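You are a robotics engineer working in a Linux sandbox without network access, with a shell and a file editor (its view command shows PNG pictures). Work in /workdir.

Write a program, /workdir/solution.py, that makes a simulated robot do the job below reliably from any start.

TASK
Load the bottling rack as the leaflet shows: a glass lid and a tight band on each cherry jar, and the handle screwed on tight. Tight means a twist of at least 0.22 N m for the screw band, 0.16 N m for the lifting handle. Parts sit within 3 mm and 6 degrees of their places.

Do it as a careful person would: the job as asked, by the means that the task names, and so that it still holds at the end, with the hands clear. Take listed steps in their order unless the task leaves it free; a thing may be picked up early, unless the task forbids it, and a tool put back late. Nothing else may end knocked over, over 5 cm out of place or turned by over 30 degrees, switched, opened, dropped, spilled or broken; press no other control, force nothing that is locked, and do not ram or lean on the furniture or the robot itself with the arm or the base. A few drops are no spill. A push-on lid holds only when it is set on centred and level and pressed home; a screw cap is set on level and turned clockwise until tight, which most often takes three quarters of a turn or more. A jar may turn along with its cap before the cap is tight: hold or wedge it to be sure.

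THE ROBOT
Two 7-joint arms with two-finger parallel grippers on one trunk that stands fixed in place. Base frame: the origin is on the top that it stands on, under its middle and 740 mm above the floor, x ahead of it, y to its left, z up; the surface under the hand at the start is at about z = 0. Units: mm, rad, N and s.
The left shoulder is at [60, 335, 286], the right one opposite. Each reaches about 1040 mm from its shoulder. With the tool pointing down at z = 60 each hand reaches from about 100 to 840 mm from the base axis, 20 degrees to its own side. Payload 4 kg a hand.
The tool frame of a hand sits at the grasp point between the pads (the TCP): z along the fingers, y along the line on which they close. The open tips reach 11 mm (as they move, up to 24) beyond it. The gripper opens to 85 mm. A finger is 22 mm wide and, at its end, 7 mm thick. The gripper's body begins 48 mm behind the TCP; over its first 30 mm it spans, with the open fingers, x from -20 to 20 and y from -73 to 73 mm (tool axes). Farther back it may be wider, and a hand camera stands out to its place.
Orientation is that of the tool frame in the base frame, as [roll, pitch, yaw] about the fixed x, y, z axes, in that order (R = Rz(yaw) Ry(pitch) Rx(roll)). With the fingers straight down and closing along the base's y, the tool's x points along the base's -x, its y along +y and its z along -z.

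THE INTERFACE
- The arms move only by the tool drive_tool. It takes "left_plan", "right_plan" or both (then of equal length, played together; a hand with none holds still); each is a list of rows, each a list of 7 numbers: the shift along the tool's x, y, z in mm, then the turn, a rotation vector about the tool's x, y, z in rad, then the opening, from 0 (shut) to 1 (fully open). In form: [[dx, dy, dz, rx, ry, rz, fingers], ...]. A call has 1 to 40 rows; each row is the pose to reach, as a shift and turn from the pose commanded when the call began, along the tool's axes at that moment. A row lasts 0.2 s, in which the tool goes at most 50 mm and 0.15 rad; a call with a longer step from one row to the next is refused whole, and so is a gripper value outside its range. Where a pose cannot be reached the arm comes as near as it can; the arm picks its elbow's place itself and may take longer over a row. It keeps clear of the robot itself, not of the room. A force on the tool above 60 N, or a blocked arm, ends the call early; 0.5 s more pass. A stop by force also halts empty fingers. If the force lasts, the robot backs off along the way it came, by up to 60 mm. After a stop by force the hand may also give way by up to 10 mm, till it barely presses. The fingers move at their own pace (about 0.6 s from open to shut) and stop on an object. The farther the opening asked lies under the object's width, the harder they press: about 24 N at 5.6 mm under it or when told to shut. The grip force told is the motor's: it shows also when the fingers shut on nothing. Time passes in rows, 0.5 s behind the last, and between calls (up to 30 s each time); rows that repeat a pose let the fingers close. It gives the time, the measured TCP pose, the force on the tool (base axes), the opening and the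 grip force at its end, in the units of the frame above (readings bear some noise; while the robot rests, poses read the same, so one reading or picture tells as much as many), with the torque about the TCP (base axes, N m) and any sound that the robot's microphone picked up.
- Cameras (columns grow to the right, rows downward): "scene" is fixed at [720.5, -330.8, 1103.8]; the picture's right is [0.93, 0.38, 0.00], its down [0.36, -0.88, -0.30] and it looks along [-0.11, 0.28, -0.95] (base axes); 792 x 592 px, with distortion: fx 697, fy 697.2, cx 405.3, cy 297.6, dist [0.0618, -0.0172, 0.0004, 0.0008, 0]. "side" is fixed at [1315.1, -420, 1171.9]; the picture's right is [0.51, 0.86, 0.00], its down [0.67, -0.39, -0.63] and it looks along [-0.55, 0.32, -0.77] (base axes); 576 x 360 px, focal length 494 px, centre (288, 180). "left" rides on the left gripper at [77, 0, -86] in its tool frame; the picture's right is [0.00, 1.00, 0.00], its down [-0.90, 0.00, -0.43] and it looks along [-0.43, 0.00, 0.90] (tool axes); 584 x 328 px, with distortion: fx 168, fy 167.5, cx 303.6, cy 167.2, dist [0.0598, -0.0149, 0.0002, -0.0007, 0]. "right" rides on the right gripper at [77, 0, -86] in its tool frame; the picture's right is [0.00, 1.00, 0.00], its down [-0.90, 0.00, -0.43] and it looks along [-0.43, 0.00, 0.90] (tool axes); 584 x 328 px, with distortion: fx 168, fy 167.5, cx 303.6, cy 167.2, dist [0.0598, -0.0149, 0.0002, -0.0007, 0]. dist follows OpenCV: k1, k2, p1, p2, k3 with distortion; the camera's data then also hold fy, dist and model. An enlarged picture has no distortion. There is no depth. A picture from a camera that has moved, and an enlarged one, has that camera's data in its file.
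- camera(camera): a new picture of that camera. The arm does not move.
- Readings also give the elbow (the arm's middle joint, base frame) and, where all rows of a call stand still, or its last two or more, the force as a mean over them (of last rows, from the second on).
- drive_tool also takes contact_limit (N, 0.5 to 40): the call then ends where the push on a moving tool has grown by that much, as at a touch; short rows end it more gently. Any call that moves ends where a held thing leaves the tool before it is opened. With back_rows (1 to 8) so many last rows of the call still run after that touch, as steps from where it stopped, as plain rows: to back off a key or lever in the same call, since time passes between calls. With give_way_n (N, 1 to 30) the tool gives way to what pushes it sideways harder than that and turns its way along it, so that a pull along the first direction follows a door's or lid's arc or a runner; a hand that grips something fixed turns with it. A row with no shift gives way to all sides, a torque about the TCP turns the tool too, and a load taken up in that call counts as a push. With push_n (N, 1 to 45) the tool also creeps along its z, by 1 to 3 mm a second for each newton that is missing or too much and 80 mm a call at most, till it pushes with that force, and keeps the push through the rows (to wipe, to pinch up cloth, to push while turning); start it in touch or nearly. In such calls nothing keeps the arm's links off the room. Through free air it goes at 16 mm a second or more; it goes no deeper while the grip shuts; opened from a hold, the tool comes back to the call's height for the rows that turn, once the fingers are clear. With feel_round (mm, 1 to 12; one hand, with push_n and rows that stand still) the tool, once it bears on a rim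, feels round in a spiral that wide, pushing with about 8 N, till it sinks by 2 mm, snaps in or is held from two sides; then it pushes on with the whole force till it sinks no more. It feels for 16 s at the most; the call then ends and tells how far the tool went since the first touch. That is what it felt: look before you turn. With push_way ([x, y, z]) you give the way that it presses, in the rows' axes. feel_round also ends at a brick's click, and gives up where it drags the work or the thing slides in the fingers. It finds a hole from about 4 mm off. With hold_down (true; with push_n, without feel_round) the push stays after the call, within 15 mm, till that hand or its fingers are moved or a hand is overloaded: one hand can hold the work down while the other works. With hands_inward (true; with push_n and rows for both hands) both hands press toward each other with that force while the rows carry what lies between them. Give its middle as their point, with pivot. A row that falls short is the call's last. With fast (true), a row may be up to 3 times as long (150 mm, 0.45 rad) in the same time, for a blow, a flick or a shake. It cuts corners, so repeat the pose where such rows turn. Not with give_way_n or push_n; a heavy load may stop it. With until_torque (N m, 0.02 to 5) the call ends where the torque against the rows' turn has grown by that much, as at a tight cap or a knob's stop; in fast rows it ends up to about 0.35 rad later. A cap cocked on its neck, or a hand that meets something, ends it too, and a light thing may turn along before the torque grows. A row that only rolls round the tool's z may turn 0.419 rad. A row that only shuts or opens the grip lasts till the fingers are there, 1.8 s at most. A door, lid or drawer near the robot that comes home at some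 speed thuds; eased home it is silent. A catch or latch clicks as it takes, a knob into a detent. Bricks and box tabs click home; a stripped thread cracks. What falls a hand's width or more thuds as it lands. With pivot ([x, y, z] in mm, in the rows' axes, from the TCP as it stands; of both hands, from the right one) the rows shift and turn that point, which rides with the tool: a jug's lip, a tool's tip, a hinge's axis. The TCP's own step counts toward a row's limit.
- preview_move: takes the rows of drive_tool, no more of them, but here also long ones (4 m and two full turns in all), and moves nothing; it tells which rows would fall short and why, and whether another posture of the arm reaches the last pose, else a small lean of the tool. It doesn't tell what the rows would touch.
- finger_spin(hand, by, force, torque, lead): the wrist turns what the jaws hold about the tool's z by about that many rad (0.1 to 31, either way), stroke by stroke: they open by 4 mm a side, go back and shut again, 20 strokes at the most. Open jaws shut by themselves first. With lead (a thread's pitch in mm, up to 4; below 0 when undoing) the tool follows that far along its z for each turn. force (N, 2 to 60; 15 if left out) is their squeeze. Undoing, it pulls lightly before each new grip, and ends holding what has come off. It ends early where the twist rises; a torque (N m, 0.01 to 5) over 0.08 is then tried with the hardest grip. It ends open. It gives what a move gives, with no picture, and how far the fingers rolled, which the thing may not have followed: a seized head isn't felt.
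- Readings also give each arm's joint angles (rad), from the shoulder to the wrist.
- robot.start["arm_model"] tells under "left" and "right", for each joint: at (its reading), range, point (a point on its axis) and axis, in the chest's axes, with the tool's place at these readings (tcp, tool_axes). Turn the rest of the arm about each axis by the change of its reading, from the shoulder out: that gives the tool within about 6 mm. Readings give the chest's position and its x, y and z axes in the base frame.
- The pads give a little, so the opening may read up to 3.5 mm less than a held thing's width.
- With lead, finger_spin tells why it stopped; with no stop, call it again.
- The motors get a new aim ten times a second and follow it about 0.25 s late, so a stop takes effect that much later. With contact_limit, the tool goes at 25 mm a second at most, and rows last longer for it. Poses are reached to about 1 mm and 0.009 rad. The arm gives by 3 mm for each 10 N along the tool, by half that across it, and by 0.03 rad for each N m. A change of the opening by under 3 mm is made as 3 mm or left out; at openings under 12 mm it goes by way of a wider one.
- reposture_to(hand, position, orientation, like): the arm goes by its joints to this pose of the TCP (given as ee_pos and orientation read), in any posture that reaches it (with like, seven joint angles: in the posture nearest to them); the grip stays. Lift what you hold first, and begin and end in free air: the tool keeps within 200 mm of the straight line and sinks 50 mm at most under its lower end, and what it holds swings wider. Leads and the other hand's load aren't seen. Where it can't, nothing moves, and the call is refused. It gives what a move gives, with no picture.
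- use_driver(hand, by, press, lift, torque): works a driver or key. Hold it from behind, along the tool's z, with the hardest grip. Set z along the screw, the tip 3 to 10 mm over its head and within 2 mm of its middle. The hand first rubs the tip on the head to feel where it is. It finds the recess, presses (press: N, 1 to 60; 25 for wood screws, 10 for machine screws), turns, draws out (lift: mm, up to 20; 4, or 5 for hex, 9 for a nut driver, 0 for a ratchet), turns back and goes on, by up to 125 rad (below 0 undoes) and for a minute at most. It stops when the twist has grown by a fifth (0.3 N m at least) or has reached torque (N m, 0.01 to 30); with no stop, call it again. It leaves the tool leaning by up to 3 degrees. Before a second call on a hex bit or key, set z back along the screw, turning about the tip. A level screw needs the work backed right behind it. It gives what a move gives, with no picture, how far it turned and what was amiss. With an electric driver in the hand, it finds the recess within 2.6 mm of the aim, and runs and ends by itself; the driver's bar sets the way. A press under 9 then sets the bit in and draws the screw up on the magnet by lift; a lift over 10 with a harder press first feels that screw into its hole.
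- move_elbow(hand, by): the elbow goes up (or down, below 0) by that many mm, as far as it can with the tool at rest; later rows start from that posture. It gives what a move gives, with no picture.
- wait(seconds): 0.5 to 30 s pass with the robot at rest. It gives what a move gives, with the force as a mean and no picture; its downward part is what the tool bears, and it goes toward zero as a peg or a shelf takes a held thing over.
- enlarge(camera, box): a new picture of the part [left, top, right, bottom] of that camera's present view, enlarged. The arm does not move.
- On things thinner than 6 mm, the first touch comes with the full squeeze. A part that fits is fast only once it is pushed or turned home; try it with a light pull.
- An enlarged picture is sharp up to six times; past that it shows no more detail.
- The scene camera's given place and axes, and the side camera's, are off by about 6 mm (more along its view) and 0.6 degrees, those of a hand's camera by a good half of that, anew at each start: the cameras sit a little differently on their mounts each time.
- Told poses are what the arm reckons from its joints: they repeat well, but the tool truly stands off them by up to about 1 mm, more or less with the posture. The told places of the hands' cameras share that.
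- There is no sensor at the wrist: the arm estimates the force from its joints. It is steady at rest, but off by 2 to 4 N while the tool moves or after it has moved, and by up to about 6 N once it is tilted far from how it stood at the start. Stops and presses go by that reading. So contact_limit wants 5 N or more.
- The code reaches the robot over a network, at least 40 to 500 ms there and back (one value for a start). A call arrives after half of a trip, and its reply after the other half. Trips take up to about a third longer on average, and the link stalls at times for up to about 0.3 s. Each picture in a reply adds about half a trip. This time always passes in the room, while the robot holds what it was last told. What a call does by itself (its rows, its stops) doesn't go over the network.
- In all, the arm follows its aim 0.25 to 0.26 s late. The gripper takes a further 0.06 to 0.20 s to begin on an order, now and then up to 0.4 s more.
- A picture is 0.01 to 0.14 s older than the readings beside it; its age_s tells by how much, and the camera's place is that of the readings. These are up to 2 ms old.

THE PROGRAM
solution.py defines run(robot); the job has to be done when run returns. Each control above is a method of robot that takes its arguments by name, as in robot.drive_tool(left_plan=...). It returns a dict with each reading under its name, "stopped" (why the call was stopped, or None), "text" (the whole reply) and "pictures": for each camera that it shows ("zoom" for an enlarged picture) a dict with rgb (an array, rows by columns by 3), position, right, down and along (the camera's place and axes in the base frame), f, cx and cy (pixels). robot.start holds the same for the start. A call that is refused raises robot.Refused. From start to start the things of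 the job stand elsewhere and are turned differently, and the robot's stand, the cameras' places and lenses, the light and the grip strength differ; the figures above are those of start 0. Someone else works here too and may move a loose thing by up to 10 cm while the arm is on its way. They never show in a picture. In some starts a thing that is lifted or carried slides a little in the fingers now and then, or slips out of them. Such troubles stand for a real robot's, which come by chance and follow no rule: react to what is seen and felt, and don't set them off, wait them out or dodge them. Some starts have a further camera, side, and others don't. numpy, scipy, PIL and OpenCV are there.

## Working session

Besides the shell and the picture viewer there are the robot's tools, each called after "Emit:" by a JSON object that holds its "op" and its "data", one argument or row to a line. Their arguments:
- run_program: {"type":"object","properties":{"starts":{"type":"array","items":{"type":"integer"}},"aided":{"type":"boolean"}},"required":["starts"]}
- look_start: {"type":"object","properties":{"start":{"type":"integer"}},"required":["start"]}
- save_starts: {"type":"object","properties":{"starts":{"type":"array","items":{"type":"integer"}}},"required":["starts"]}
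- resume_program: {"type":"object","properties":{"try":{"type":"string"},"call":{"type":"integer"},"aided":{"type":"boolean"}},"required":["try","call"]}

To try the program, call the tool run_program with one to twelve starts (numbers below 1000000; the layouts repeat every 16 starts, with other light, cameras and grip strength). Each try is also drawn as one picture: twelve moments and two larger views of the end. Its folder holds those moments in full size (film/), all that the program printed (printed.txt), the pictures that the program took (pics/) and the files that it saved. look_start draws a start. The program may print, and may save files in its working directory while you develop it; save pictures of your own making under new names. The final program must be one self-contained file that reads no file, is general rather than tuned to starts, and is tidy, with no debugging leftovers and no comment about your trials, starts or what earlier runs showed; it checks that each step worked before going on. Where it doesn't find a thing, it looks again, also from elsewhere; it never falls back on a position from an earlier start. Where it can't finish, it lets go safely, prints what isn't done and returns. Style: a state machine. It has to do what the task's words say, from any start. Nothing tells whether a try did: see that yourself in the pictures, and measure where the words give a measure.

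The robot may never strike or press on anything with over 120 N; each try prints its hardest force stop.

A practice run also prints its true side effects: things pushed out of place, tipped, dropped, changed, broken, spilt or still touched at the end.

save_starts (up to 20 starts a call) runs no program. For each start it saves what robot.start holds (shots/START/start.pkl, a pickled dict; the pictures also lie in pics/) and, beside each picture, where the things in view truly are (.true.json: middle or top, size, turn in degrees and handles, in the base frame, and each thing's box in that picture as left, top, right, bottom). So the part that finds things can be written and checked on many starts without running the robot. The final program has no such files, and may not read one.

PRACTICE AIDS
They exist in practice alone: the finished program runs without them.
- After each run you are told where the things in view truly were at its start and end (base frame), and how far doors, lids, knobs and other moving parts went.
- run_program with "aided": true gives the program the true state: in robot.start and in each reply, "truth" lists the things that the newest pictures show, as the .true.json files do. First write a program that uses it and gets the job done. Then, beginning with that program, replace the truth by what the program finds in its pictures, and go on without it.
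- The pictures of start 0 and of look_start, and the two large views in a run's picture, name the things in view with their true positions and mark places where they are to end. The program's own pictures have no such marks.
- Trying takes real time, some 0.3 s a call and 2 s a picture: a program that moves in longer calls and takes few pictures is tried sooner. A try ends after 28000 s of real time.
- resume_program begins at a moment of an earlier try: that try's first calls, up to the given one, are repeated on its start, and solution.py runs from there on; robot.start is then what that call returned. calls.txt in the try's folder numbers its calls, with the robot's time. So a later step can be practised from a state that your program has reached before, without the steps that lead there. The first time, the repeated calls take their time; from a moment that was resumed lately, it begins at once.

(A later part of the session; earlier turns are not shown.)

```bash
cd /workdir && cat src/b_vision.py
```

```text
# ------------------------------------------------------------------------------- pictures
#
# Pixels are complex numbers, column + i row. An edge in a picture is a complex number too,
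# whose angle is twice the edge's direction and whose size is its strength.

def sampled(image, pixels):
    if np.iscomplexobj(image):
        pairs = image.view(np.float32).reshape(*image.shape, 2)
        return sampled(pairs, pixels).view(np.complex64)[..., 0]
    places = np.ascontiguousarray(np.atleast_2d(pixels), np.complex64)
    return cv2.remap(image, places.view(np.float32).reshape(*places.shape, 2), None,
                     cv2.INTER_LINEAR, borderMode=cv2.BORDER_CONSTANT)


def blurred(image, sigma):
    if np.iscomplexobj(image):
        return blurred(image.real, sigma) + 1j * blurred(image.imag, sigma)
    return cv2.GaussianBlur(image, (0, 0), sigma)


def edge_field(rgb):
    """The edges of a picture; 1 is about the weakest that stands out from the grain."""
    tone = np.log(blurred(rgb, 0.9) + 25)
    doubled = ((cv2.Scharr(tone, -1, 0, 1) - 1j * cv2.Scharr(tone, -1, 1, 0)) ** 2).sum(axis=2)
    strength = np.sqrt(np.abs(doubled)) + 1e-6
    return doubled / strength / np.clip(3 * np.median(strength), 0.35, 0.9)


def widened(edges, sigma):
    """The edges, thinned to lines of like strength and then spread over some pixels."""
    strength = np.abs(edges)
    rows, columns = np.indices(strength.shape, np.float32)
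    here, across = columns + 1j * rows, 1j * np.sqrt(edges / (strength + 1e-6))
    crest = strength >= np.maximum(sampled(strength, here + across),
                                   sampled(strength, here - across))
    lines = edges * crest * strength / (1 + strength ** 2)
    return (blurred(lines, sigma) * sigma * TAU ** 0.5).astype(np.complex64)


def planes(points, margin=0.0):
    """The convex solid of the points, as the planes that bound it."""
    return np.unique(ConvexHull(points).equations.round(4), axis=0) - (0, 0, 0, margin)


def hidden(points, eye, solids):
    """Which points have one of the solids between them and the eye."""
    covered = np.zeros(len(points), bool)
    for solid in solids:
        far, near = points @ solid[:, :3].T + solid[:, 3], solid[:, :3] @ eye + solid[:, 3]
        share = far / np.where(far == near, 1e-9, far - near)
        enter = np.where(far > 0, np.where(near >= 0, 2, share), 0).max(axis=1)
        covered |= enter < np.where((near > 0) & (far <= 0), share, 1).min(axis=1)
    return covered


@dataclass(eq=False)
class Mount:
    """How a camera truly stands, in the frame of its told pose."""
    pose: np.ndarray = field(default_factory=shift)


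@dataclass(eq=False)
class Picture:
    """A picture without distortion; screens are the solids that may block its view."""
    rgb: np.ndarray
    told: np.ndarray
    mount: Mount
    focal: float
    centre: complex
    screens: list = field(default_factory=list)
    spreads: dict = field(default_factory=dict, init=False)

    @classmethod
    def of(cls, data, mount, screens):
        axes = np.column_stack([data[axis] for axis in ("right", "down", "along")])
        return cls(data["rgb"].astype(np.float32),
                   shift(*data["position"]) @ turn(*rotation_vector(axes)), mount, data["f"],
                   complex(data["cx"] - 0.5, data["cy"] - 0.5), screens)

    @property
    def pose(self):
        return self.told @ self.mount.pose

    @property
    def eye(self):
        return self.pose[:3, 3]

    @cached_property
    def edges(self):
        return edge_field(self.rgb)

    def spread(self, sigma):
        sigma = 1.4 ** max(round(np.log(sigma) / np.log(1.4)), 0)
        if sigma not in self.spreads:
            self.spreads[sigma] = widened(self.edges, sigma)
        return self.spreads[sigma]

    def scale(self, points):
        """Pixels to the mm at points."""
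        return self.focal / np.maximum(carried(inv(self.pose), points)[..., 2], 1)

    def pixels(self, points):
        local = carried(inv(self.pose), points)
        return self.centre + self.focal * (local[..., 0] + 1j * local[..., 1]) / np.maximum(
            local[..., 2], 1)

    def lines(self, ends):
        """The pixels and directions of short lines (n, 2, 3)."""
        a, b = self.pixels(ends).T
        return (a + b) / 2, (b - a) / (np.abs(b - a) + 1e-9)

    def shows(self, points):
        """Which points lie in the picture and behind no screen."""
        pixels, (rows, columns) = self.pixels(points), self.rgb.shape[:2]
        return ((np.abs(pixels.real - columns / 2) < columns / 2 - 4)
                & (np.abs(pixels.imag - rows / 2) < rows / 2 - 4)
                & ~hidden(points, self.eye, self.screens))

    def round_about(self, point, radius):
        """The part of the picture round a point."""
        pixel, half = self.pixels(point), radius * self.scale(point)
        rows, columns = self.rgb.shape[:2]
        left = int(np.clip(pixel.real - half, 0, columns - 16))
        top = int(np.clip(pixel.imag - half, 0, rows - 16))
        part = self.rgb[top:max(int(pixel.imag + half), top + 16),
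                        left:max(int(pixel.real + half), left + 16)]
        return replace(self, rgb=part, centre=self.centre - complex(left, top))

    def behind(self, things):
        """The picture with things for further screens."""
        picture = copy(self)
        picture.screens = self.screens + [solid @ inv(thing.pose) for thing in things
                                          for solid in body(thing.kind)]
        return picture

    def nearest_edges(self, pixels, ways, reach):
        """For lines: how far to the side the likeliest edge runs, and how clear that is."""
        offsets = np.arange(-int(2 * reach) - 2, int(2 * reach) + 3)
        cuts = sampled(self.edges, pixels[:, None] + 1j * ways[:, None] * offsets)
        cuts = cuts * np.conj(ways[:, None]) ** 2
        cuts = np.maximum(cuts.real - np.abs(cuts.imag), 0)
        before, middle, after = cuts[:, :-2], cuts[:, 1:-1], cuts[:, 2:]
        crest = (middle > before) & (middle >= after)
        bend = 2 * middle - before - after + 1e-9
        places = offsets[1:-1] + crest * (after - before) / (2 * bend)
        clearness = crest * middle ** 2 / (1 + middle ** 2) * np.exp(-0.5 * (places / reach) ** 2)
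        best = np.arange(len(pixels)), clearness.argmax(axis=1)
        return places[best], clearness[best]


# ------------------------------------------------------------------------------- looks of things
#
# An edge of a thing is a closed row of vertices in its frame; the eye is given in that frame.
# For fitting, edges are cut into lines: an array (n, 2, 3) of the ends of 1 mm dashes.

def dashes(vertices, spacing):
    sides = np.roll(vertices, -1, axis=0) - vertices
    lengths = norm(sides, axis=1) + 1e-9
    run = np.cumsum(lengths)
    count = int(run[-1] / spacing) + 1
    places = (np.arange(count) + 0.5) * run[-1] / count
    k = np.searchsorted(run, places)
    ways = sides[k] / lengths[k, None]
    middles = vertices[k] + ways * (places - run[k] + lengths[k])[:, None]
    return np.stack([middles - ways / 2, middles + ways / 2], axis=1)


def circle(radius, z):
    return ring(radius, z, 60)


def hexagon(flats, z):
    return ring(flats / 3 ** 0.5, z, 6)


def rectangle(half, z, radius=0.01):
    rim = ring(radius, z, 40, TAU / 80)
    return rim + np.sign(rim) * (half[0] - radius, half[1] - radius, 0)


def lathed(*profile):
    """Points on a body of revolution, from pairs of radius and height."""
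    return np.concatenate([ring(radius, z, 24) for radius, z in profile])


def contour(points, eye):
    """The outline of the convex body of the points."""
    rays = points - eye
    axes = np.linalg.svd(rays.mean(axis=0)[None])[2]
    flat = (rays @ axes[1:].T / (rays @ axes[:1].T)).astype(np.float32)
    return points[cv2.convexHull(flat, returnPoints=False)[:, 0]]


def facing(lines, eye, sense=1):
    """The part of an anticlockwise edge whose outer (or inner) wall faces the eye."""
    way, toward = lines[:, 1] - lines[:, 0], eye - lines[:, 0]
    return lines[sense * (toward[:, 0] * way[:, 1] - toward[:, 1] * way[:, 0]) > 0]


CHERRY = lathed(*[(7.3 * np.cos(angle), 7.3 * np.sin(angle)) for angle in np.arange(-1.2, 1.6, 0.3)])
CHERRIES = ring(8.65, 56, 3)
GLASS = np.r_[hexagon(50, 0), hexagon(50, 51.7)]
SYRUP = np.r_[hexagon(44.2, 6.3), hexagon(44.2, 50), hexagon(36.5, 56.7)]
SKIRT = np.r_[circle(25.6, 0), circle(25.6, 21)]
BAR = carried(shift(z=111) @ turn(y=np.pi / 2), lathed(
    (6.5, -34), (8.3, -33.2), (9, -31.5), (9, 31.5), (8.3, 33.2), (6.5, 34)))
STEM = lathed((4, 20), (4, 104))
SOCKET = lathed((8.3, 0), (8.3, 16))
PLATE = rectangle((80, 80), 7, 18.5)
TENT = np.r_[corners(*np.outer(LEAFLET_HALF, (-1, 1)), (0,)),
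             corners((-LEAFLET_HALF[0], LEAFLET_HALF[0]), (0,), (LEAFLET.height,))]


@lru_cache(None)
def body(kind):
    """The convex solids of a thing that hide what lies behind them."""
    shapes = {JAR: [GLASS, lathed((21, 50), (21, 72))], LID: [lathed((21, 7), (21, 14))],
              BAND: [SKIRT[::3]], HANDLE: [BAR[::2], STEM[::3], SOCKET[::2]], LEAFLET: [TENT],
              RACK: [np.r_[hexagon(56, 8), hexagon(56, 22)] + (*pocket, 0) for pocket in POCKETS]}
    return [planes(shape, -0.3) for shape in shapes.get(kind, [])]


def jar_lines(eye, cut):
    return [cut(circle(21.5, 72)), cut(circle(17.5, 71)), facing(cut(circle(21.8, 59.3)), eye),
            facing(cut(hexagon(50, 51.7)), eye), facing(cut(hexagon(44.2, 50)), eye),
            cut(contour(GLASS, eye)), cut(contour(SYRUP, eye)),
            *(cut(contour(CHERRY + centre, eye)) for centre in CHERRIES)]


def lid_lines(eye, cut):
    return [cut(circle(21.25, 14)), cut(circle(16.45, 8.3)), cut(circle(21.5, 9.4)),
            facing(cut(circle(21.5, 7.5)), eye)]


def band_lines(eye, cut):
    near, hole = (21, 16.7) if eye[2] > 0 else (0, 23)
    return [cut(contour(SKIRT, eye)), cut(circle(hole, near)), facing(cut(circle(25.6, near)), eye)]


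def handle_lines(eye, cut):
    bar, stem, socket = (cut(contour(points, eye)) for points in (BAR, STEM, SOCKET))
    return [lines[~hidden(lines[:, 0], eye, body(HANDLE))] for lines in (bar, stem, socket)]


def rack_lines(eye, cut):
    walls, hollows = [cut(PLATE), cut(circle(9.5, 11))], []
    for pocket in POCKETS:
        there = eye - (*pocket, 0)
        walls += [facing(cut(hexagon(57.1, z)), there) + (*pocket, 0) for z in (7, 22.6)]
        hollows += [cut(hexagon(54.2, 22.6)) + (*pocket, 0),
                    facing(cut(hexagon(51.6, 7)), there, -1) + (*pocket, 0)]
    walls = np.concatenate(walls)
    return [walls[~hidden(walls[:, 0], eye, body(RACK))], *hollows]


LINES = {JAR: jar_lines, LID: lid_lines, BAND: band_lines, HANDLE: handle_lines, RACK: rack_lines,
         BOARD: lambda eye, cut: [cut(rectangle(BOARD_HALF, BOARD.height))],
         LEAFLET: lambda eye, cut: [cut(contour(TENT, eye))]}
SPACING = {JAR: 2.4, LID: 1.7, BAND: 1.6, HANDLE: 1.4, RACK: 3.5, BOARD: 8, LEAFLET: 6}


# ------------------------------------------------------------------------------- fitting

class Sighting:
    """The lines of a thing that a picture should show, in the thing's frame.

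    Lines that lie within the blur (in pixels) of each other share their weight."""

    def __init__(self, picture, thing, blur=1.0, sparse=1.0):
        self.picture, self.thing = picture, thing
        eye, spacing = carried(inv(thing.pose), picture.eye), SPACING[thing.kind] * sparse
        lines = np.concatenate(LINES[thing.kind](eye, lambda edge: dashes(edge, spacing)))
        self.lines = lines[picture.shows(carried(thing.pose, lines[:, 0]))]
        pixels, ways = (values.astype(np.complex64) for values in picture.lines(self.ends))
        gaps = (pixels - pixels[:, None]) * np.conj(ways[:, None])
        stride = np.float32(spacing * picture.scale(self.ends[:, :1]))
        overlap = (np.maximum(1 - np.abs(gaps.real) / stride, 0)
                   * np.maximum(1 - np.abs(gaps.imag) / np.float32(3 * blur), 0)
                   * np.maximum((ways ** 2 * np.conj(ways[:, None]) ** 2).real, 0))
        self.weights = sparse / np.maximum(overlap.sum(axis=1), 1)

    @property
    def ends(self):
        return carried(self.thing.pose, self.lines)

    def misfit(self, reach):
        """For each line: how far off its edge runs, how clear that is, and how the offset
        changes with a shift of the line."""
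        picture, ends = self.picture, self.ends
        pixels, ways = picture.lines(ends)
        offsets, clearness = picture.nearest_edges(pixels, ways, reach)
        normals, rays = 1j * ways, (pixels - picture.centre) / picture.focal
        slopes = np.c_[normals.real, normals.imag, -(normals * np.conj(rays)).real]
        return offsets, clearness, slopes @ picture.pose[:3, :3].T * picture.scale(ends[:, :1])

    def evidence(self, clearness):
        """About 1 where a whole thing stands out clearly."""
        return clearness @ self.weights / np.sqrt(200 * max(self.weights.sum(), 60))

    def match(self):
        return self.evidence(self.misfit(1.0)[1]) if len(self.lines) else 0.0


@dataclass
class Freedom:
    """How far a fit may shift and turn a thing or a mount, in a frame that rides with it."""
    target: object
    spread: tuple
    frame: np.ndarray = field(default_factory=shift)


def adjust(sightings, freedoms, reach):
    """Move things and cameras till the things' lines lie on edges within so many pixels."""
    starts = [freedom.target.pose for freedom in freedoms]
    spread = np.concatenate([freedom.spread for freedom in freedoms])
    moved = np.zeros(len(spread))
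    for reach in np.r_[np.geomspace(max(reach, 1.5), 1, 8), 1, 1]:
        matrix, pull = np.eye(len(spread)), -moved
        for sighting in (sighting for sighting in sightings if len(sighting.lines)):
            offsets, clearness, slopes = sighting.misfit(reach)
            points = sighting.ends[:, 0]
            columns = []
            for freedom in freedoms:
                own = freedom.target is sighting.thing
                sign = own - (freedom.target is sighting.picture.mount)
                frame = (sighting.thing if own else sighting.picture).pose @ freedom.frame
                columns += [sign * slopes @ frame[:3, :3],
                            sign * np.cross(points - frame[:3, 3], slopes) @ frame[:3, :3]]
            jacobian = np.hstack(columns) * spread
            weights = 0.5 * sighting.weights * clearness / (reach ** 2 + offsets ** 2)
            matrix = matrix + jacobian.T * weights @ jacobian
            pull = pull + jacobian.T * weights @ offsets
        moved = moved + np.linalg.solve(matrix, pull)
        for freedom, start, move in zip(freedoms, starts, (moved * spread).reshape(-1, 6)):
            freedom.target.pose = (start @ freedom.frame @ shift(*move[:3]) @ turn(*move[3:])
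                                   @ inv(freedom.frame))


def fitted(picture, kind, pose, spread, frame, reach):
    """The match and the pose of a thing, fitted from a guess that is off by up to reach mm."""
    thing = Thing(kind, pose)
    for pixels in (reach * picture.scale(pose[:3, 3]), 1.5):
        sighting = Sighting(picture, thing)
        adjust([sighting], [Freedom(thing, spread, frame)], pixels)
    return sighting.match(), thing.pose


def slid_over(picture, kind, pose, shifts, blur):
    """The score and the pose of the shift that lays a thing best on the picture's edges."""
    sigma = max(blur * picture.scale(pose[:3, 3]), 1)
    sighting = Sighting(picture, Thing(kind, pose), sigma, sparse=2)
    if len(sighting.lines) < 12:
        return 0.0, pose
    ends = sighting.ends
    edges = sampled(picture.spread(sigma), picture.pixels(ends.mean(axis=1) + shifts[:, None]))
    scores = sighting.evidence((edges * np.conj(picture.lines(ends)[1]) ** 2).real)
    return scores.max(), shift(*shifts[scores.argmax()]) @ pose
```

```bash
cd /workdir && cat src/b_find.py dev/truth_eyes.py dev/build.sh dev/lab.py dev/data.py
```

```text
# ------------------------------------------------------------------------------- finding things

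FLAT = np.radians(3.5)
PROPPED = {JAR: (0.17, 0.35), LID: (0.2, 0.4, 0.6), BAND: (0.2, 0.4)}
FALLEN = {JAR: (1.25, np.pi / 2), LID: (np.pi,), BAND: (np.pi / 2, np.pi), HANDLE: (np.pi / 2,)}


def middle(kind, pose):
    return carried(pose, (0, 0, kind.height / 2))


def on_ray(eye, point, height):
    """Where the line of sight through a point has a height."""
    return eye + (point - eye) * (height - eye[2]) / (point[2] - eye[2])


def level_frame(kind, pose):
    """Level axes through a thing's middle, in its own frame."""
    return inv(pose) @ shift(*middle(kind, pose))


def grid(reach, step):
    """Level shifts within a square."""
    row = step * np.arange(-(reach // step), reach // step + 1)
    return corners(row, row, (0,))


@lru_cache(None)
def underside(kind):
    """Points on which a thing may rest."""
    return {JAR: np.r_[GLASS, hexagon(25, 0), ring(21.5, 72)], HANDLE: np.r_[BAR, SOCKET],
            LID: lathed((8, 0), (16.5, 0), (21.5, 6), (21.5, 14)), BAND: SKIRT,
            RACK: corners((-70, 70), (-70, 70), (0,))}[kind]


@lru_cache(None)
def stances(kind, fallen):
    """The poses in which a thing may lie on level ground, with its middle over the origin."""
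    if fallen:
        poses = [turn(z=way) @ turn(x=angle) @ turn(z=roll) for angle in FALLEN.get(kind, ())
                 for way in np.arange(0, TAU * np.sin(angle).round() + 0.01, 0.27)
                 for roll in ((0, TAU / 6) if kind is JAR else (0,))]
    else:
        rolls = {JAR: np.arange(8) * TAU / 24, HANDLE: np.arange(18) * TAU / 36,
                 RACK: np.arange(45) * TAU / 90}.get(kind, (0,))
        leans = [np.zeros(3)] + [way for angle in PROPPED.get(kind, ())
                                 for way in ring(angle, 0, int(30 * angle) + 1)]
        poses = [turn(*way) @ turn(z=roll) for way in leans for roll in rolls]
    return [shift(*-middle(kind, pose)[:2], -carried(pose, underside(kind))[:, 2].min()) @ pose
            for pose in poses]


def best_of(findings, count=None):
    """The best of pairs of a score and a pose, or a list of so many best ones."""
    ranked = sorted(findings, key=lambda finding: -finding[0])
    return ranked[0] if count is None else ranked[:count]


class Finder:
    """Finds things in pictures."""

    def __init__(self, world):
        self.world = world

    def doubt(self, kind, pose):
        """How much speaks against a thing resting in a pose: it sinks in, floats or would tip."""
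        world, points = self.world, carried(pose, underside(kind))
        if kind is not RACK and world.rack and world.inside_rack(points).max() > 0:
            return 0.05
        sunk = (world.ground(points, -4) - points[:, 2]).max()
        afloat = (points[:, 2] - world.ground(points, 4)).min()
        doubt = 0.02 * np.clip(max(sunk, afloat) - 1.5, 0, 10)
        if np.abs(wrapped(tilt(pose), np.pi / 2)) < 0.01:
            return doubt
        straddles = world.ground(points, 4).max() > world.ground(points, -4).min()
        return doubt + (0.03 if straddles else 0.2)

    def near(self, picture, kind, point, reach, fallen=False):
        """The match and pose of the likeliest thing of a kind with its middle near a point."""
        inside = self.world.inside_board(point)
        picture = picture.round_about(point, max(kind.radius, kind.height / 2) + reach + 25)
        shifts, lying, propped = grid(reach, 2.0), [], []
        for stance in stances(kind, fallen):
            flat = np.abs(wrapped(tilt(stance), np.pi / 2)) < 0.01
            levels = ([0.0] * int(inside < (reach - 8 if flat else 45))
                      + [BOARD.height] * int(inside > (-reach - 8 if flat else 45)))
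            for level in levels:
                spot = on_ray(picture.eye, point, level + middle(kind, stance)[2])
                score, pose = slid_over(picture, kind, shift(*spot[:2], level) @ stance, shifts, 1.2)
                (lying if flat else propped).append((score - self.doubt(kind, pose) / 2, pose))
        findings = [fitted(picture, kind, pose, spread, level_frame(kind, pose), 2)
                    for guesses, spread in ((best_of(lying, 3), (4, 4, 0.3, 0.002, 0.002, 0.2)),
                                            (best_of(lying, 1), (4, 4, 1, 0.1, 0.1, 0.2)),
                                            (best_of(propped, 5), (4, 4, 1, 0.1, 0.1, 0.2)))
                    for _, pose in guesses]
        return best_of([(match - self.doubt(kind, pose), pose) for match, pose in findings])

    def in_hand(self, picture, kind, tool, hold):
        """The match and pose of a held thing, which may have slid or swung between the pads."""
        pads, expected = tool @ shift(z=finger_reach(kind.width) - 8), tool @ inv(hold)
        grip = carried(inv(expected), pads[:3, 3])

        def discounted(score, pose):
            slide = carried(pose, grip) - pads[:3, 3]
            return score / (1 + 0.03 * norm(slide[:2]) + 0.01 * abs(slide[2]) + 0.03 * max(slide[2], 0)
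                            + 0.7 * tilt(inv(expected) @ pose)), pose

        shifts = grid(1, 1) [:, [0, 1, 2]]
        guesses = []
        small = corners(np.arange(-3, 3.1, 0.6), np.arange(-1.8, 2, 0.6), (0,)) @ tool[:3, :3].T
        small = (small + np.outer(np.arange(-1.5, 14, 0.75), -UP)[:, None]).reshape(-1, 3)
        large = corners(np.arange(-9, 9.1, 0.9), (-1, 0, 1), np.arange(-3, 13, 1.2)) @ tool[:3, :3].T
        for roll in (0, TAU / 6) if kind is JAR else (0,):
            for swing in np.arange(-0.45, 0.46, 0.03):
                pose = pads @ turn(y=swing) @ inv(pads) @ expected @ turn(z=roll)
                guesses.append(discounted(*slid_over(picture, kind, pose, large, 0.5)))
                if abs(swing) < 0.01:
                    guesses += [discounted(*slid_over(picture, kind, pose, part, 0.4)) for part in np.array_split(small, 4)]
        spread = (0.7, 0.7, 0.5, 0.03 if kind is HANDLE else 0.005, 0.015, 0.01)
        return best_of([discounted(*fitted(picture, kind, pose, spread, inv(pose) @ pads, 0.6))
                        for _, pose in best_of(guesses, 6)])

# ---- development only: eyes that read the truth, and record the pictures that real eyes would take
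import pickle, builtins, time as _time
NAMES = {'cherry jar': JAR, 'glass seal lid': LID, 'screw band': BAND, 'lifting handle': HANDLE,
         'bottling rack': RACK, 'bottling board': BOARD, 'bottling rack leaflet': LEAFLET}
RECORD = []


def true_things(truth):
    out = []
    board = [t for t in truth if t['name'] == 'bottling board']
    if board:
        true_things.board = upright((*board[0]['centre'][:2], 0), np.radians(board[0]['yaw']))
    B = true_things.board
    for t in truth:
        kind = NAMES.get(t['name'])
        if kind is None: continue
        c = np.array(t['centre'], float)
        if 'pose' in t:
            out.append(Thing(kind, t['pose'].copy())); continue
        if kind in (BOARD, LEAFLET):
            out.append(Thing(kind, upright((c[0], c[1], 0), np.radians(t['yaw'])))); continue
        l = carried(inv(B), c)[:2]; k = np.argmax(np.abs(l) - BOARD_HALF)
        o = B[:3, k] * np.sign(l[k]); ax = np.cross(UP, o) * np.radians(t['tilt'] if t['tilt'] > 1 else 0)
        R = turn(*ax); yaw = np.radians(t['yaw'])
        xs = [(R @ turn(z=a))[:2, 0] for a in yaw + np.linspace(-.3, .3, 61)]
        a = yaw + np.linspace(-.3, .3, 61)[np.argmin([abs(wrapped(np.arctan2(x[1], x[0]) - yaw)) for x in xs])]
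        if kind in (LID, BAND): a = heading(B)
        P = shift(*c) @ R @ turn(z=a) @ shift(z=-kind.height / 2)
        if t['tilt'] <= 1:
            for z in (0, 10):
                if abs(P[2, 3] - z) < 1.1: P[2, 3] = z
        out.append(Thing(kind, P))
    return out


class Eyes:
    def __init__(self, link, world):
        self.link, self.world = link, world
        self.done = set(); self.first = link.robot.start['pictures']
        for t in true_things(link.robot.start['truth']):
            if t.kind is BOARD: world.board = t
            if t.kind is LEAFLET: world.leaflet = t

    def zoom(self, cam, P, half, tag, arm=None, **meta):
        c = self.first[cam]
        if arm is not None:
            T = arm.pose; pos = carried(T, (77, 0, -86)); ax = np.array([[0, 1, 0], [-.9025, 0, -.431], [-.431, 0, .9025]]) @ T[:3, :3].T
        else:
            pos = c['position']; ax = np.array([c['right'], c['down'], c['along']])
        q = ax @ (np.array(P) - pos); x = q[:2] / q[2]; r2 = x @ x; k = c.get('dist', [0, 0]); x = x * (1 + k[0] * r2 + k[1] * r2 * r2)
        u = c['f'] * x + [c['cx'], c['cy']]; H, W = c['rgb'].shape[:2]; hh = min(max(half * c['f'] / q[2], H / 12), H / 2); hw = hh * W / H
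        u = np.clip(u, [hw, hh], [W - hw, H - hh])
        r = self.link.call('enlarge', camera=cam, box=[int(round(b)) for b in (u[0] - hw, u[1] - hh, u[0] + hw, u[1] + hh)])
        self.note(r, 'zoom', cam, tag, arm, **meta)

    def note(self, r, key, cam, tag, arm, **meta):
        pic = r['pictures'].get(key)
        if pic is not None:
            RECORD.append(dict(tag=tag, cam=cam, t=self.link.readings['t'], truth=self.link.readings['truth'], pic={k: v for k, v in pic.items() if k != 'rgb'},
                               tool=None if arm is None else arm.pose, width=None if arm is None else arm.width, stacks=[[k.name for k in s] for s in self.world.stacks], **meta))
            pickle.dump(RECORD, open('record.pkl', 'wb'))

    def things(self):
        return true_things(self.link.readings['truth'])

    def survey(self):
        w = self.world
        self.note(self.link.call('camera', camera='scene'), 'scene', 'scene', 'survey', None)
        T = self.things()
        for t in T:
            if t.kind is BOARD: w.board = t
            if t.kind is LEAFLET: w.leaflet = t
            if t.kind is RACK: w.rack = t
        if w.leaflet is None:
            w.leaflet = Thing(LEAFLET, w.board.pose @ shift(370, 274))
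        for x in (-300, 0, 300):
            for y in (-110, 110):
                self.zoom('scene', carried(w.board.pose, (x, y, 10)), 170, 'tile')
        parts = [t for t in T if t.kind in (JAR, LID, BAND, HANDLE)]
        w.stacks = [[] for _ in PLACES]
        for place in range(5):
            for kind in (LAYERS if place < 4 else [HANDLE]):
                m = [t for t in parts if t.kind is kind and norm((inv(w.seat(place, kind.home)) @ t.pose)[:3, 3]) < 3.5]
                if not m: break
                w.stacks[place].append(kind); parts.remove(m[0])
        w.loose = parts

    def calibrated(self, arm): return arm.side in self.done

    def calibrate(self, arm, views):
        for _ in views:
            self.zoom(arm.side, carried(self.world.rack.pose, (0, 0, 10)), 120, 'calib', arm)
        self.done.add(arm.side); return True

    def nearest(self, kind, pose, within):
        m = sorted([t for t in self.things() if t.kind is kind], key=lambda t: norm(t.pose[:3, 3] - pose[:3, 3]))
        if not m or norm(m[0].pose[:3, 3] - pose[:3, 3]) > within: raise Setback(f'the {kind.name} is not where it was')
        P = m[0].pose
        if kind in (LID, BAND): return P @ turn(z=heading(pose) - heading(P))
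        d = heading(pose) - heading(P)
        return P @ turn(z=d - wrapped(d, TAU / kind.sides))

    def look_at(self, arm, thing):
        k = thing.kind
        self.zoom(arm.side, carried(thing.pose, (0, 0, k.height / 2)), {JAR: 70, HANDLE: 80, RACK: 110}.get(k, 55), 'look', arm, kind=k.name, guess=thing.pose.copy())
        thing.pose = self.nearest(k, thing.pose, 30)

    def look_in_hand(self, arm, kind, hold):
        P = arm.pose @ inv(hold)
        self.zoom(arm.side, carried(P, (0, 0, kind.height * .55)), {JAR: 55, HANDLE: 70, RACK: 100}.get(kind, 42), 'held', arm, kind=kind.name, guess=P)
        Q = self.nearest(kind, P, 25)
        d = (inv(arm.pose) @ shift(*(carried(Q, (0, 0, kind.height / 2)) - carried(P, (0, 0, kind.height / 2)))) @ arm.pose)[:3, 3]
        if norm(d) > 2: print('   in hand shift', d.round(1), 'tilt', np.degrees(tilt(Q)).round(), np.degrees(tilt(P)).round())
        return hold @ shift(-d[0], 0, -d[2]) if norm(d) > 1.2 else hold

    def look_at_seat(self, arm, kind, hold, place):
        w = self.world
        self.zoom(arm.side, w.seat(place, kind.seat * .7)[:3, 3], 100, 'seat', arm, kind=kind.name, place=place, hold=hold)
        w.rack.pose = self.nearest(RACK, w.rack.pose, 40)
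        return w.seat(place, kind.seat)

    def sits_right(self, arm, place):
        w = self.world; kind = w.stacks[place][-1]
        self.zoom(arm.side, w.seat(place, kind.home + kind.height / 2)[:3, 3], 75, 'placed', arm, kind=kind.name, place=place)
        w.rack.pose = self.nearest(RACK, w.rack.pose, 40)
        d = inv(w.seat(place, kind.home)) @ self.nearest(kind, w.seat(place, kind.home), 60)
        print('   placed', kind.name, d[:3, 3].round(1), 'tilt %.0f yaw %.0f' % (np.degrees(tilt(d)), np.degrees(heading(d))))
        return norm(d[:3, 3]) < 3

#!/bin/bash
cd /workdir
case $1 in
 truth) cat src/a_base.py dev/truth_eyes.py src/c_motion.py src/d_plan.py src/e_job.py dev/trace.py > solution.py;;
 dev) cat src/a_base.py src/b_vision.py src/b_eyes.py src/c_motion.py src/d_plan.py src/e_job.py dev/trace.py dev/record.py > solution.py;;
 final) cat src/a_base.py src/b_vision.py src/b_eyes.py src/c_motion.py src/d_plan.py src/e_job.py > solution.py;;
esac
python3 -m py_compile solution.py && wc -l solution.py
"""Loads the program's parts and the recorded data, for experiments."""
import sys, time, pickle; sys.path.insert(0, '/workdir/dev')
import os
for _f in ('src/a_base.py', 'src/c_motion.py', 'src/b_vision.py', 'src/b_find.py', 'src/b_eyes.py'):
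    if os.path.exists('/workdir/' + _f): exec(compile(open('/workdir/' + _f).read(), _f, 'exec'))
_t = open('/workdir/dev/truth_eyes.py').read(); exec(_t[:_t.index('class Eyes')])
from data import *
from mont import mont
np.set_printoptions(suppress=True, linewidth=200, precision=2)
def start_truth(run):
    s = int(run.split('start')[1]) % 16
    import json
    t = json.load(open(f'/workdir/shots/{s}/pics/000_scene.true.json'))
    return true_things(t if isinstance(t, list) else t['things'])
def draw(p, sightings, zoom=1, box=None):
    im = cv2.resize(p.rgb[:, :, ::-1].clip(0, 255).astype(np.uint8), None, fx=zoom, fy=zoom, interpolation=cv2.INTER_CUBIC)
    allp = []
    for s in sightings:
        if not len(s.lines): continue
        px, w = p.lines(carried(s.thing.pose, s.lines)); c = s.misfit(1.0)[1]; allp.append(px)
        for u, k in zip(px, c):
            cv2.circle(im, (int(((u.real + .5) * zoom - .5) * 16), int(((u.imag + .5) * zoom - .5) * 16)), 14, (0, 255, 0) if k > .4 else (255, 0, 255), -1, cv2.LINE_AA, 4)
    if box and allp:
        a = np.concatenate(allp) * zoom; c = complex(a.real.min() + a.real.max(), a.imag.min() + a.imag.max()) / 2; h = max(np.ptp(a.real), np.ptp(a.imag)) * .65
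        M = np.array([[box / 2 / h, 0, box / 2 - c.real * box / 2 / h], [0, box / 2 / h, box / 2 - c.imag * box / 2 / h]])
        im = cv2.warpAffine(im, M, (box, box))
    return im
def label(im, text):
    cv2.putText(im, text, (3, 13), 0, .45, (0, 0, 0), 3); cv2.putText(im, text, (3, 13), 0, .45, (255, 255, 255), 1); return im
def twist(P): return np.r_[P[:3, 3], np.degrees(rotation_vector(P))]
KINDS = {k.name: k for k in (JAR, LID, BAND, HANDLE, RACK)}
def screens(tool, width): return [planes(carried(tool, corners(*b)), 1.0) for b in hand_boxes(width)[:6]]
def true_near(r, kind, pose):
    return min((t for t in true_things(r['truth']) if t.kind is kind), key=lambda t: norm(t.pose[:3, 3] - pose[:3, 3]))
def close_looks(kind, tags=('look', 'held', 'placed'), runs=RUNS, fallen=False):
    cal = pickle.load(open('/tmp/cal.pkl', 'rb'))
    for run in runs:
        start_truth(run)
        for i, r in enumerate(records(run)):
            if r['tag'] in tags and r.get('kind') == kind.name and (run.endswith('11') and i > 17) == fallen:
                g = r['guess'] if 'guess' in r else [t for t in true_things(r['truth']) if t.kind is RACK][0].pose @ shift(*PLACES[r['place']], kind.home)
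                t = true_near(r, kind, g)
                if kind in (LID, BAND): t.pose = t.pose @ turn(z=heading(g) - heading(t.pose))
                yield r, Picture.of(pic(r), Mount(cal[run, r['cam']][0]), screens(r['tool'], r['width'])), t

def fitted_true(r):
    T = true_things(r['truth']); rack = [t for t in T if t.kind is RACK][0]
    return [Thing(KINDS[k], rack.pose @ shift(*PLACES[i], KINDS[k].home)) for i, st in enumerate(r['stacks']) for k in st]
def true_world(run):
    w = World()
    for t in start_truth(run):
        if t.kind in (BOARD, LEAFLET, RACK): setattr(w, t.kind.name, t)
    return w
def error(kind, true, pose):
    d = middle(kind, pose) - middle(kind, true); h = 0 if kind in (LID, BAND) else np.degrees(wrapped(heading(pose) - heading(true), TAU / kind.sides))
    return np.r_[d, np.degrees(tilt(inv(true) @ pose)), h]
"""Access to the recorded pictures."""
import pickle, glob, json, cv2, numpy as np
def records(run):
    R = pickle.load(open(f'/workdir/runs/{run}/record.pkl', 'rb'))
    files = sorted((f for f in glob.glob(f'/workdir/runs/{run}/pics/*.png') if not f.split('/')[-1].startswith('000_')), key=lambda f: int(f.split('/')[-1].split('_')[0]))
    assert len(files) == len(R), (len(files), len(R))
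    for r, f in zip(R, files):
        r['file'] = f; r['run'] = run
    return R
def pic(r):
    return dict(r['pic'], rgb=cv2.imread(r['file'])[:, :, ::-1].copy())
RUNS = ['012_start%d' % s for s in (0, 3, 4, 5, 8, 9, 11, 15)]
```

```bash
cd /workdir && cat src/c_motion.py
```

```text
# ------------------------------------------------------------------------------- free space

FULL_OPENING = 85.0


def finger_reach(width):
    """How far the finger tips stand out beyond the TCP at an opening."""
    return np.sqrt(57.15 ** 2 - (width / 2 - 5.7) ** 2) - 32.75


def hand_boxes(width):
    """Fingers, links and camera as boxes (x range, y range, z range) in the tool frame."""
    half, tip = width / 2, finger_reach(width)
    span = max(67, half + 32.5)
    fingers = [((-11, 11), (half, half + 7.5), (tip - 38, tip)),
               ((-11, 11), (half, half + 13.5), (tip - 42, tip - 7)),
               ((-14, 14), (half, half + 29), (tip - 60, tip - 40))]
    return fingers + [(x, (-y[1], -y[0]), z) for x, y, z in fingers] + [
        ((-20, 20), (-span, span), (-95, -40)), ((-56, -30), (-18, 18), (-123, -80)),
        ((62, 100), (-14, 14), (-120, -80)), ((38, 82), (-46, 46), (-190, -130))]


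@lru_cache(None)
def hand_cloud(width):
    """Points on the hand's surface in the tool frame, densest at the finger tips."""
    clouds = [ring(39 if z > -150 else 48, z, 20) for z in range(-85, -360, -22)]
    for box in hand_boxes(width):
        spacing = 5 if box[2][1] > 0 else 12 if box[2][0] > -130 else 30
        points = corners(*(np.linspace(a, b, int((b - a) / spacing) + 2) for a, b in box))
        clouds.append(points[(points[:, :, None] == np.array(box)).any(axis=(1, 2))])
    return np.concatenate(clouds)


def thing_cloud(kind):
    """Points on the outside of a thing, in its frame."""
    points = np.concatenate(outline(kind))
    if kind is RACK:
        edge = np.linspace(-80, 80, 17)
        points = np.r_[corners(edge, (-80, 80), (0,)), corners((-80, 80), edge, (0,))]
    return np.r_[points, ring(min(kind.radius, kind.width / 2), 0)]


class Terrain:
    """The height of whatever stands at each place of the table."""
    CELL = 2.0
    ORIGIN = np.array([-250.0, -850.0])
    SHAPE = (700, 850)
    TRUNK = ((0, 0, 55), (60, 330, 55), (60, -330, 55))

    def __init__(self, things):
        grid = np.zeros(self.SHAPE, np.float32)
        solids = [solid for thing in things for solid in thing.solids()]
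        solids += [ring(radius, 330) + (x, y, 0) for x, y, radius in self.TRUNK]
        for solid in sorted(solids, key=lambda points: points[:, 2].max()):
            cells = np.rint((solid[:, :2] - self.ORIGIN) / self.CELL).astype(np.int32)
            cv2.fillConvexPoly(grid, cv2.convexHull(cells[:, ::-1].copy()), solid[:, 2].max())
        self.grids = {0: grid}

    def gap(self, points, margin):
        """The least height of points (..., n, 3) over all that stands within the margin."""
        if margin not in self.grids:
            size = 2 * int(margin / self.CELL) + 1
            disc = cv2.getStructuringElement(cv2.MORPH_ELLIPSE, (size, size))
            self.grids[margin] = cv2.dilate(self.grids[0], disc)
        cells = np.rint((points[..., :2] - self.ORIGIN) / self.CELL).astype(int)
        cells = np.clip(cells, 0, np.array(self.SHAPE) - 1)
        return (points[..., 2] - self.grids[margin][cells[..., 0], cells[..., 1]]).min(axis=-1)

    def crowding(self, cloud, poses):
        """A cost for how close the cloud comes to the things; infinite where it meets one."""
        points = np.concatenate([carried(pose, cloud) for pose in poses])
        for margin, cost in ((14, 0.0), (8, 0.5), (4, 2.0), (0, 5.0)):
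            if self.gap(points, margin) > 1:
                return cost
        return np.inf

    def route(self, arm, cloud, start, goal, roll, gap, step):
        """Tool poses from start to goal that pass over or round the things, low down."""
        a, b = start[:3, 3], goal[:3, 3]
        length = apart(start, goal)
        leans = lean(start), lean(goal)
        count = int(max(length / step, (abs(roll) + norm(leans[1] - leans[0])) / 0.13)) + 2
        shares = np.linspace(0, 1, 2 * count + 1)
        turns = np.array([turn(*(leans[0] + share * (leans[1] - leans[0])))
                          @ turn(z=heading(start) + share * roll) @ FLIP for share in shares])
        clouds = cloud @ turns[:, :3, :3].transpose(0, 2, 1)
        aside = np.cross(UP, b - a) / max(length, 1)
        ways = []
        for bow in (0, -40, 40, -80, 80, -140, 140):
            if abs(bow) > 0.6 * length:
                continue
            points = a + np.outer(shares, b - a) + np.outer(bow * np.sin(np.pi * shares), aside)
            points[:, 2] = min(a[2], b[2])
            points[:, 2] += np.maximum(gap - self.gap(clouds + points[:, None], 14), 0)
            points[:, 2] = np.maximum(points[:, 2], arm.lowest(points, turns[:, :3, 2]))
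            points[[0, -1], 2] = np.maximum(points[[0, -1], 2], (a[2], b[2]))
            run = np.r_[0, np.cumsum(norm(np.diff(points[:, :2], axis=0), axis=1))]
            away = np.maximum(np.abs(run - run[:, None]) - 15, 0)
            z = (points[:, 2] - away).max(axis=1)
            points[:, 2] = np.minimum(np.maximum.accumulate(z),
                                      np.maximum.accumulate(z[::-1])[::-1])
            strides = norm(np.diff(np.r_[[a], points, [b]], axis=0), axis=1)
            heights = np.r_[points[:, 2], b[2]] - min(a[2], b[2])
            ways.append((strides @ (1 + heights / 40), points))
        turns[:, :3, 3] = min(ways, key=lambda way: way[0])[1]
        return [turns[0], *turns[::2], goal]


def in_steps(start, path, step, swing=0.14):
    """The path with poses put in between, so that no stride is longer than asked."""
    poses = []
    for a, b in zip([start, *path], path):
        stride, spin = b[:3, 3] - a[:3, 3], rotation_vector(inv(a) @ b)
        count = int(max(norm(stride) / step, norm(spin) / swing)) + 1
        poses += [shift(*stride * k / count) @ a @ turn(*spin * k / count)
                  for k in range(1, count + 1)]
    return poses


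def as_rows(start, poses, opening):
    """Rows for the tool drive; their rotation vectors run on smoothly past half a turn."""
    rows, last = [], np.zeros(3)
    for move in inv(start) @ np.array(poses):
        spin = rotation_vector(move)
        last = min(spin, spin * (1 - TAU / max(norm(spin), 1e-9)) if spin.any() else spin,
                   key=lambda option: norm(option - last))
        rows.append([float(value) for value in (*move[:3, 3], *last, opening)])
    return rows


# ------------------------------------------------------------------------------- arms

class Link:
    """Calls the robot and keeps its newest readings."""

    def __init__(self, robot):
        self.robot = robot
        self.readings = dict(robot.start)

    def call(self, name, **arguments):
        try:
            reply = getattr(self.robot, name)(**arguments)
        except self.robot.Refused as refusal:
            raise Setback(f"{name} was refused: {refusal}") from refusal
        self.readings.update(reply)
        return reply


class Arm:
    """One arm with its hand: its kinematics and its basic moves."""
    REST = np.array([-0.6, 0.03, 0.0, 1.66, 0.0, 1.45, 0.0])
    WRIST = 309.5

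    def __init__(self, link, side):
        self.link, self.side = link, side
        start = link.robot.start
        model = {key: np.array(value) for key, value in start["arm_model"][side].items()}
        self.chest = shift(*start["chest position"])
        self.chest[:3, :3] = np.array(start["chest axes"]).T
        self.tool = shift(*model["tcp"])
        self.tool[:3, :3] = model["tool_axes"].T
        self.zero, self.limits = model["at"], model["range"]
        self.axes, self.pivots = model["axis"], model["point"]
        self.cross = np.array([np.cross(np.eye(3), axis) for axis in self.axes])
        self.shoulder = carried(self.chest, self.pivots[1])
        self.roll_sign = np.sign(self.axes[6] @ self.tool[:3, 2])
        self.rest = self.forward(self.REST)[0]
        self.opening = min(self.width / FULL_OPENING, 1.0)

    def reading(self, name):
        return np.array(self.link.readings[f"{self.side}_{name}"], float)

    @property
    def pose(self):
        pose = shift(*self.reading("ee_pos"))
        pose[:3, :3] = Rotation.from_euler("xyz", self.reading("orientation")).as_matrix()
        return pose

    @property
    def joints(self):
        return self.reading("joint angles")

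    @property
    def width(self):
        return float(self.reading("grip_width"))

    @property
    def twist(self):
        """The torque against a clockwise turn of the tool, in N m."""
        return -self.reading("ft_torque") @ self.pose[:3, 2]

    @property
    def resting(self):
        return np.abs(self.joints - self.REST).max() < 0.25

    def forward(self, joints):
        """The tool's pose, and each joint's axis and pivot."""
        angles = (joints - self.zero)[:, None, None]
        links = np.tile(np.eye(4), (7, 1, 1))
        links[:, :3, :3] += np.sin(angles) * self.cross
        links[:, :3, :3] += (1 - np.cos(angles)) * (self.cross @ self.cross)
        links[:, :3, 3] = self.pivots - np.einsum("kij,kj->ki", links[:, :3, :3], self.pivots)
        frames = np.array(list(itertools.accumulate([self.chest, *links], np.matmul))[1:])
        axes = np.einsum("kij,kj->ki", frames[:, :3, :3], self.axes)
        pivots = np.einsum("kij,kj->ki", frames[:, :3, :3], self.pivots) + frames[:, :3, 3]
        return frames[-1] @ self.tool, axes, pivots

    def follow(self, joints, path):
        """The joint angles after a path, or None if it leads to a limit or a bad posture."""
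        for goal in in_steps(self.forward(joints)[0], path, 50):
            before = joints
            for _ in range(8):
                pose, axes, pivots = self.forward(joints)
                error = np.r_[(goal[:3, 3] - pose[:3, 3]) / 1000,
                              0.3 * rotation_vector(goal[:3, :3] @ pose[:3, :3].T)]
                if norm(error) < 1e-3:
                    break
                slope = np.r_[np.cross(axes, pose[:3, 3] - pivots).T / 1000, 0.3 * axes.T]
                joints = joints + slope.T @ np.linalg.solve(
                    slope @ slope.T + 1e-4 * np.eye(6), error)
            else:
                return None
            room = np.minimum(joints - self.limits[:, 0], self.limits[:, 1] - joints)
            if (room.min() < 0.1 or joints[1] < -0.3 or pivots[3, 2] < 330
                    or np.abs(joints - before).max() > 0.6):
                return None
        return joints

    def strain(self, *poses):
        """A cost for poses near the ends of the arm's reach; infinite beyond them."""
        spans = [norm(carried(pose, (0, 0, -self.WRIST)) - self.shoulder) for pose in poses]
        if max(spans) > 718 or min(spans) < 282:
            return np.inf
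        return (max(0, max(spans) - 660) / 40) ** 2 + (max(0, 400 - min(spans)) / 60) ** 2

    def lowest(self, points, axes):
        """The least heights of the TCP over points at which the wrist clears the shoulder."""
        level = norm((points - self.WRIST * axes - self.shoulder)[:, :2], axis=1)
        rise = np.sqrt(np.maximum(295 ** 2 - level ** 2, 0))
        return np.where(rise > 0, self.shoulder[2] + rise + self.WRIST * axes[:, 2], 0)

    def roll_between(self, joints, start, goal):
        """The change of heading from start to goal that keeps the last joint in its range."""
        bearings = [np.arctan2(*(pose[:2, 3] - self.shoulder[:2])[::-1]) for pose in (start, goal)]
        swing = wrapped(bearings[1] - bearings[0])
        wound = -self.roll_sign * joints[6]
        return wrapped(wound + heading(goal) - heading(start) - swing) - wound + swing

    def can_follow(self, path):
        """Whether the robot itself finds the whole path in reach."""
        poses = in_steps(self.pose, path, 60, 0.4)
        picks = np.unique(np.linspace(0, len(poses) - 1, 40).round().astype(int))
        rows = as_rows(self.pose, [poses[k] for k in picks], self.opening)
        reply = self.link.call("preview_move", **{f"{self.side}_plan": rows})
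        return "fall short" not in reply["text"]

    def drive(self, rows, **options):
        """Play rows; gives the reason if they were stopped."""
        return self.link.call("drive_tool", **{f"{self.side}_plan": rows}, **options)["stopped"]

    def move(self, path, step=45, opening=None):
        """Go along a path through free air."""
        if opening is not None:
            self.opening = min(opening / FULL_OPENING, 1.0)
        poses = in_steps(self.pose, path, step) + [path[-1]]
        while poses:
            rows = as_rows(self.pose, poses[:40], self.opening)
            rows = list(itertools.takewhile(lambda r: norm(r[3:6]) < 2.95, rows))
            stopped = self.drive(rows)
            if stopped:
                raise Setback(f"the {self.side} arm was stopped: {stopped}")
            if norm(self.pose[:3, 3] - poses[len(rows) - 1][:3, 3]) > 10:
                raise Setback(f"the {self.side} arm fell short")
            del poses[:len(rows)]

    def feel_to(self, goal, limit):
        """Go slowly toward a pose till a touch; gives the distance that is left."""
        poses = in_steps(self.pose, [goal], max(4, norm(goal[:3, 3] - self.pose[:3, 3]) / 35))
        stopped = self.drive(as_rows(self.pose, poses, self.opening), contact_limit=limit)
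        if stopped and "as much as was asked" not in stopped:
            raise Setback(f"the {self.side} arm was stopped: {stopped}")
        return norm(goal[:3, 3] - self.pose[:3, 3])

    def grip(self, width):
        """Open the fingers to a width, or shut them."""
        self.opening = min(width / FULL_OPENING, 1.0)
        self.drive([[0.0] * 6 + [self.opening]] * 2)

    def roll(self, angle, lead=0.0, rate=0.4, **options):
        """Roll about the tool's z, clockwise for a tool that points down, following a thread.

        Gives the angle that the tool rolled and the reason if it was stopped."""
        count = int(abs(angle) / rate) + 1
        before, joint = self.pose, self.joints[6]
        stopped = self.drive([[0.0, 0.0, float(part * lead / TAU), 0.0, 0.0, float(part),
                               self.opening] for part in np.linspace(0, angle, count + 1)[1:]],
                             **options)
        guess = (self.joints[6] - joint) * self.roll_sign * 1.2
        return guess + wrapped(heading(before) - heading(self.pose) - guess), stopped

    def room_to_roll(self, sense):
        """The angle that the tool can roll from here in the sense +1 or -1."""
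        joints, pose, angle = self.joints, self.pose, 0.0
        while angle < TAU:
            joints = self.follow(joints, [pose @ turn(z=sense * (angle + 0.2))])
            if joints is None or abs(joints[6]) > 2.8 and joints[6] * sense * self.roll_sign > 0:
                break
            angle += 0.2
        return angle

    def reset_posture(self):
        """Go by the joints to the rest posture; only from high up."""
        angles = Rotation.from_matrix(self.rest[:3, :3]).as_euler("xyz")
        self.link.call("reposture_to", hand=self.side, position=self.rest[:3, 3].tolist(),
                       orientation=angles.tolist(), like=self.REST.tolist())
```

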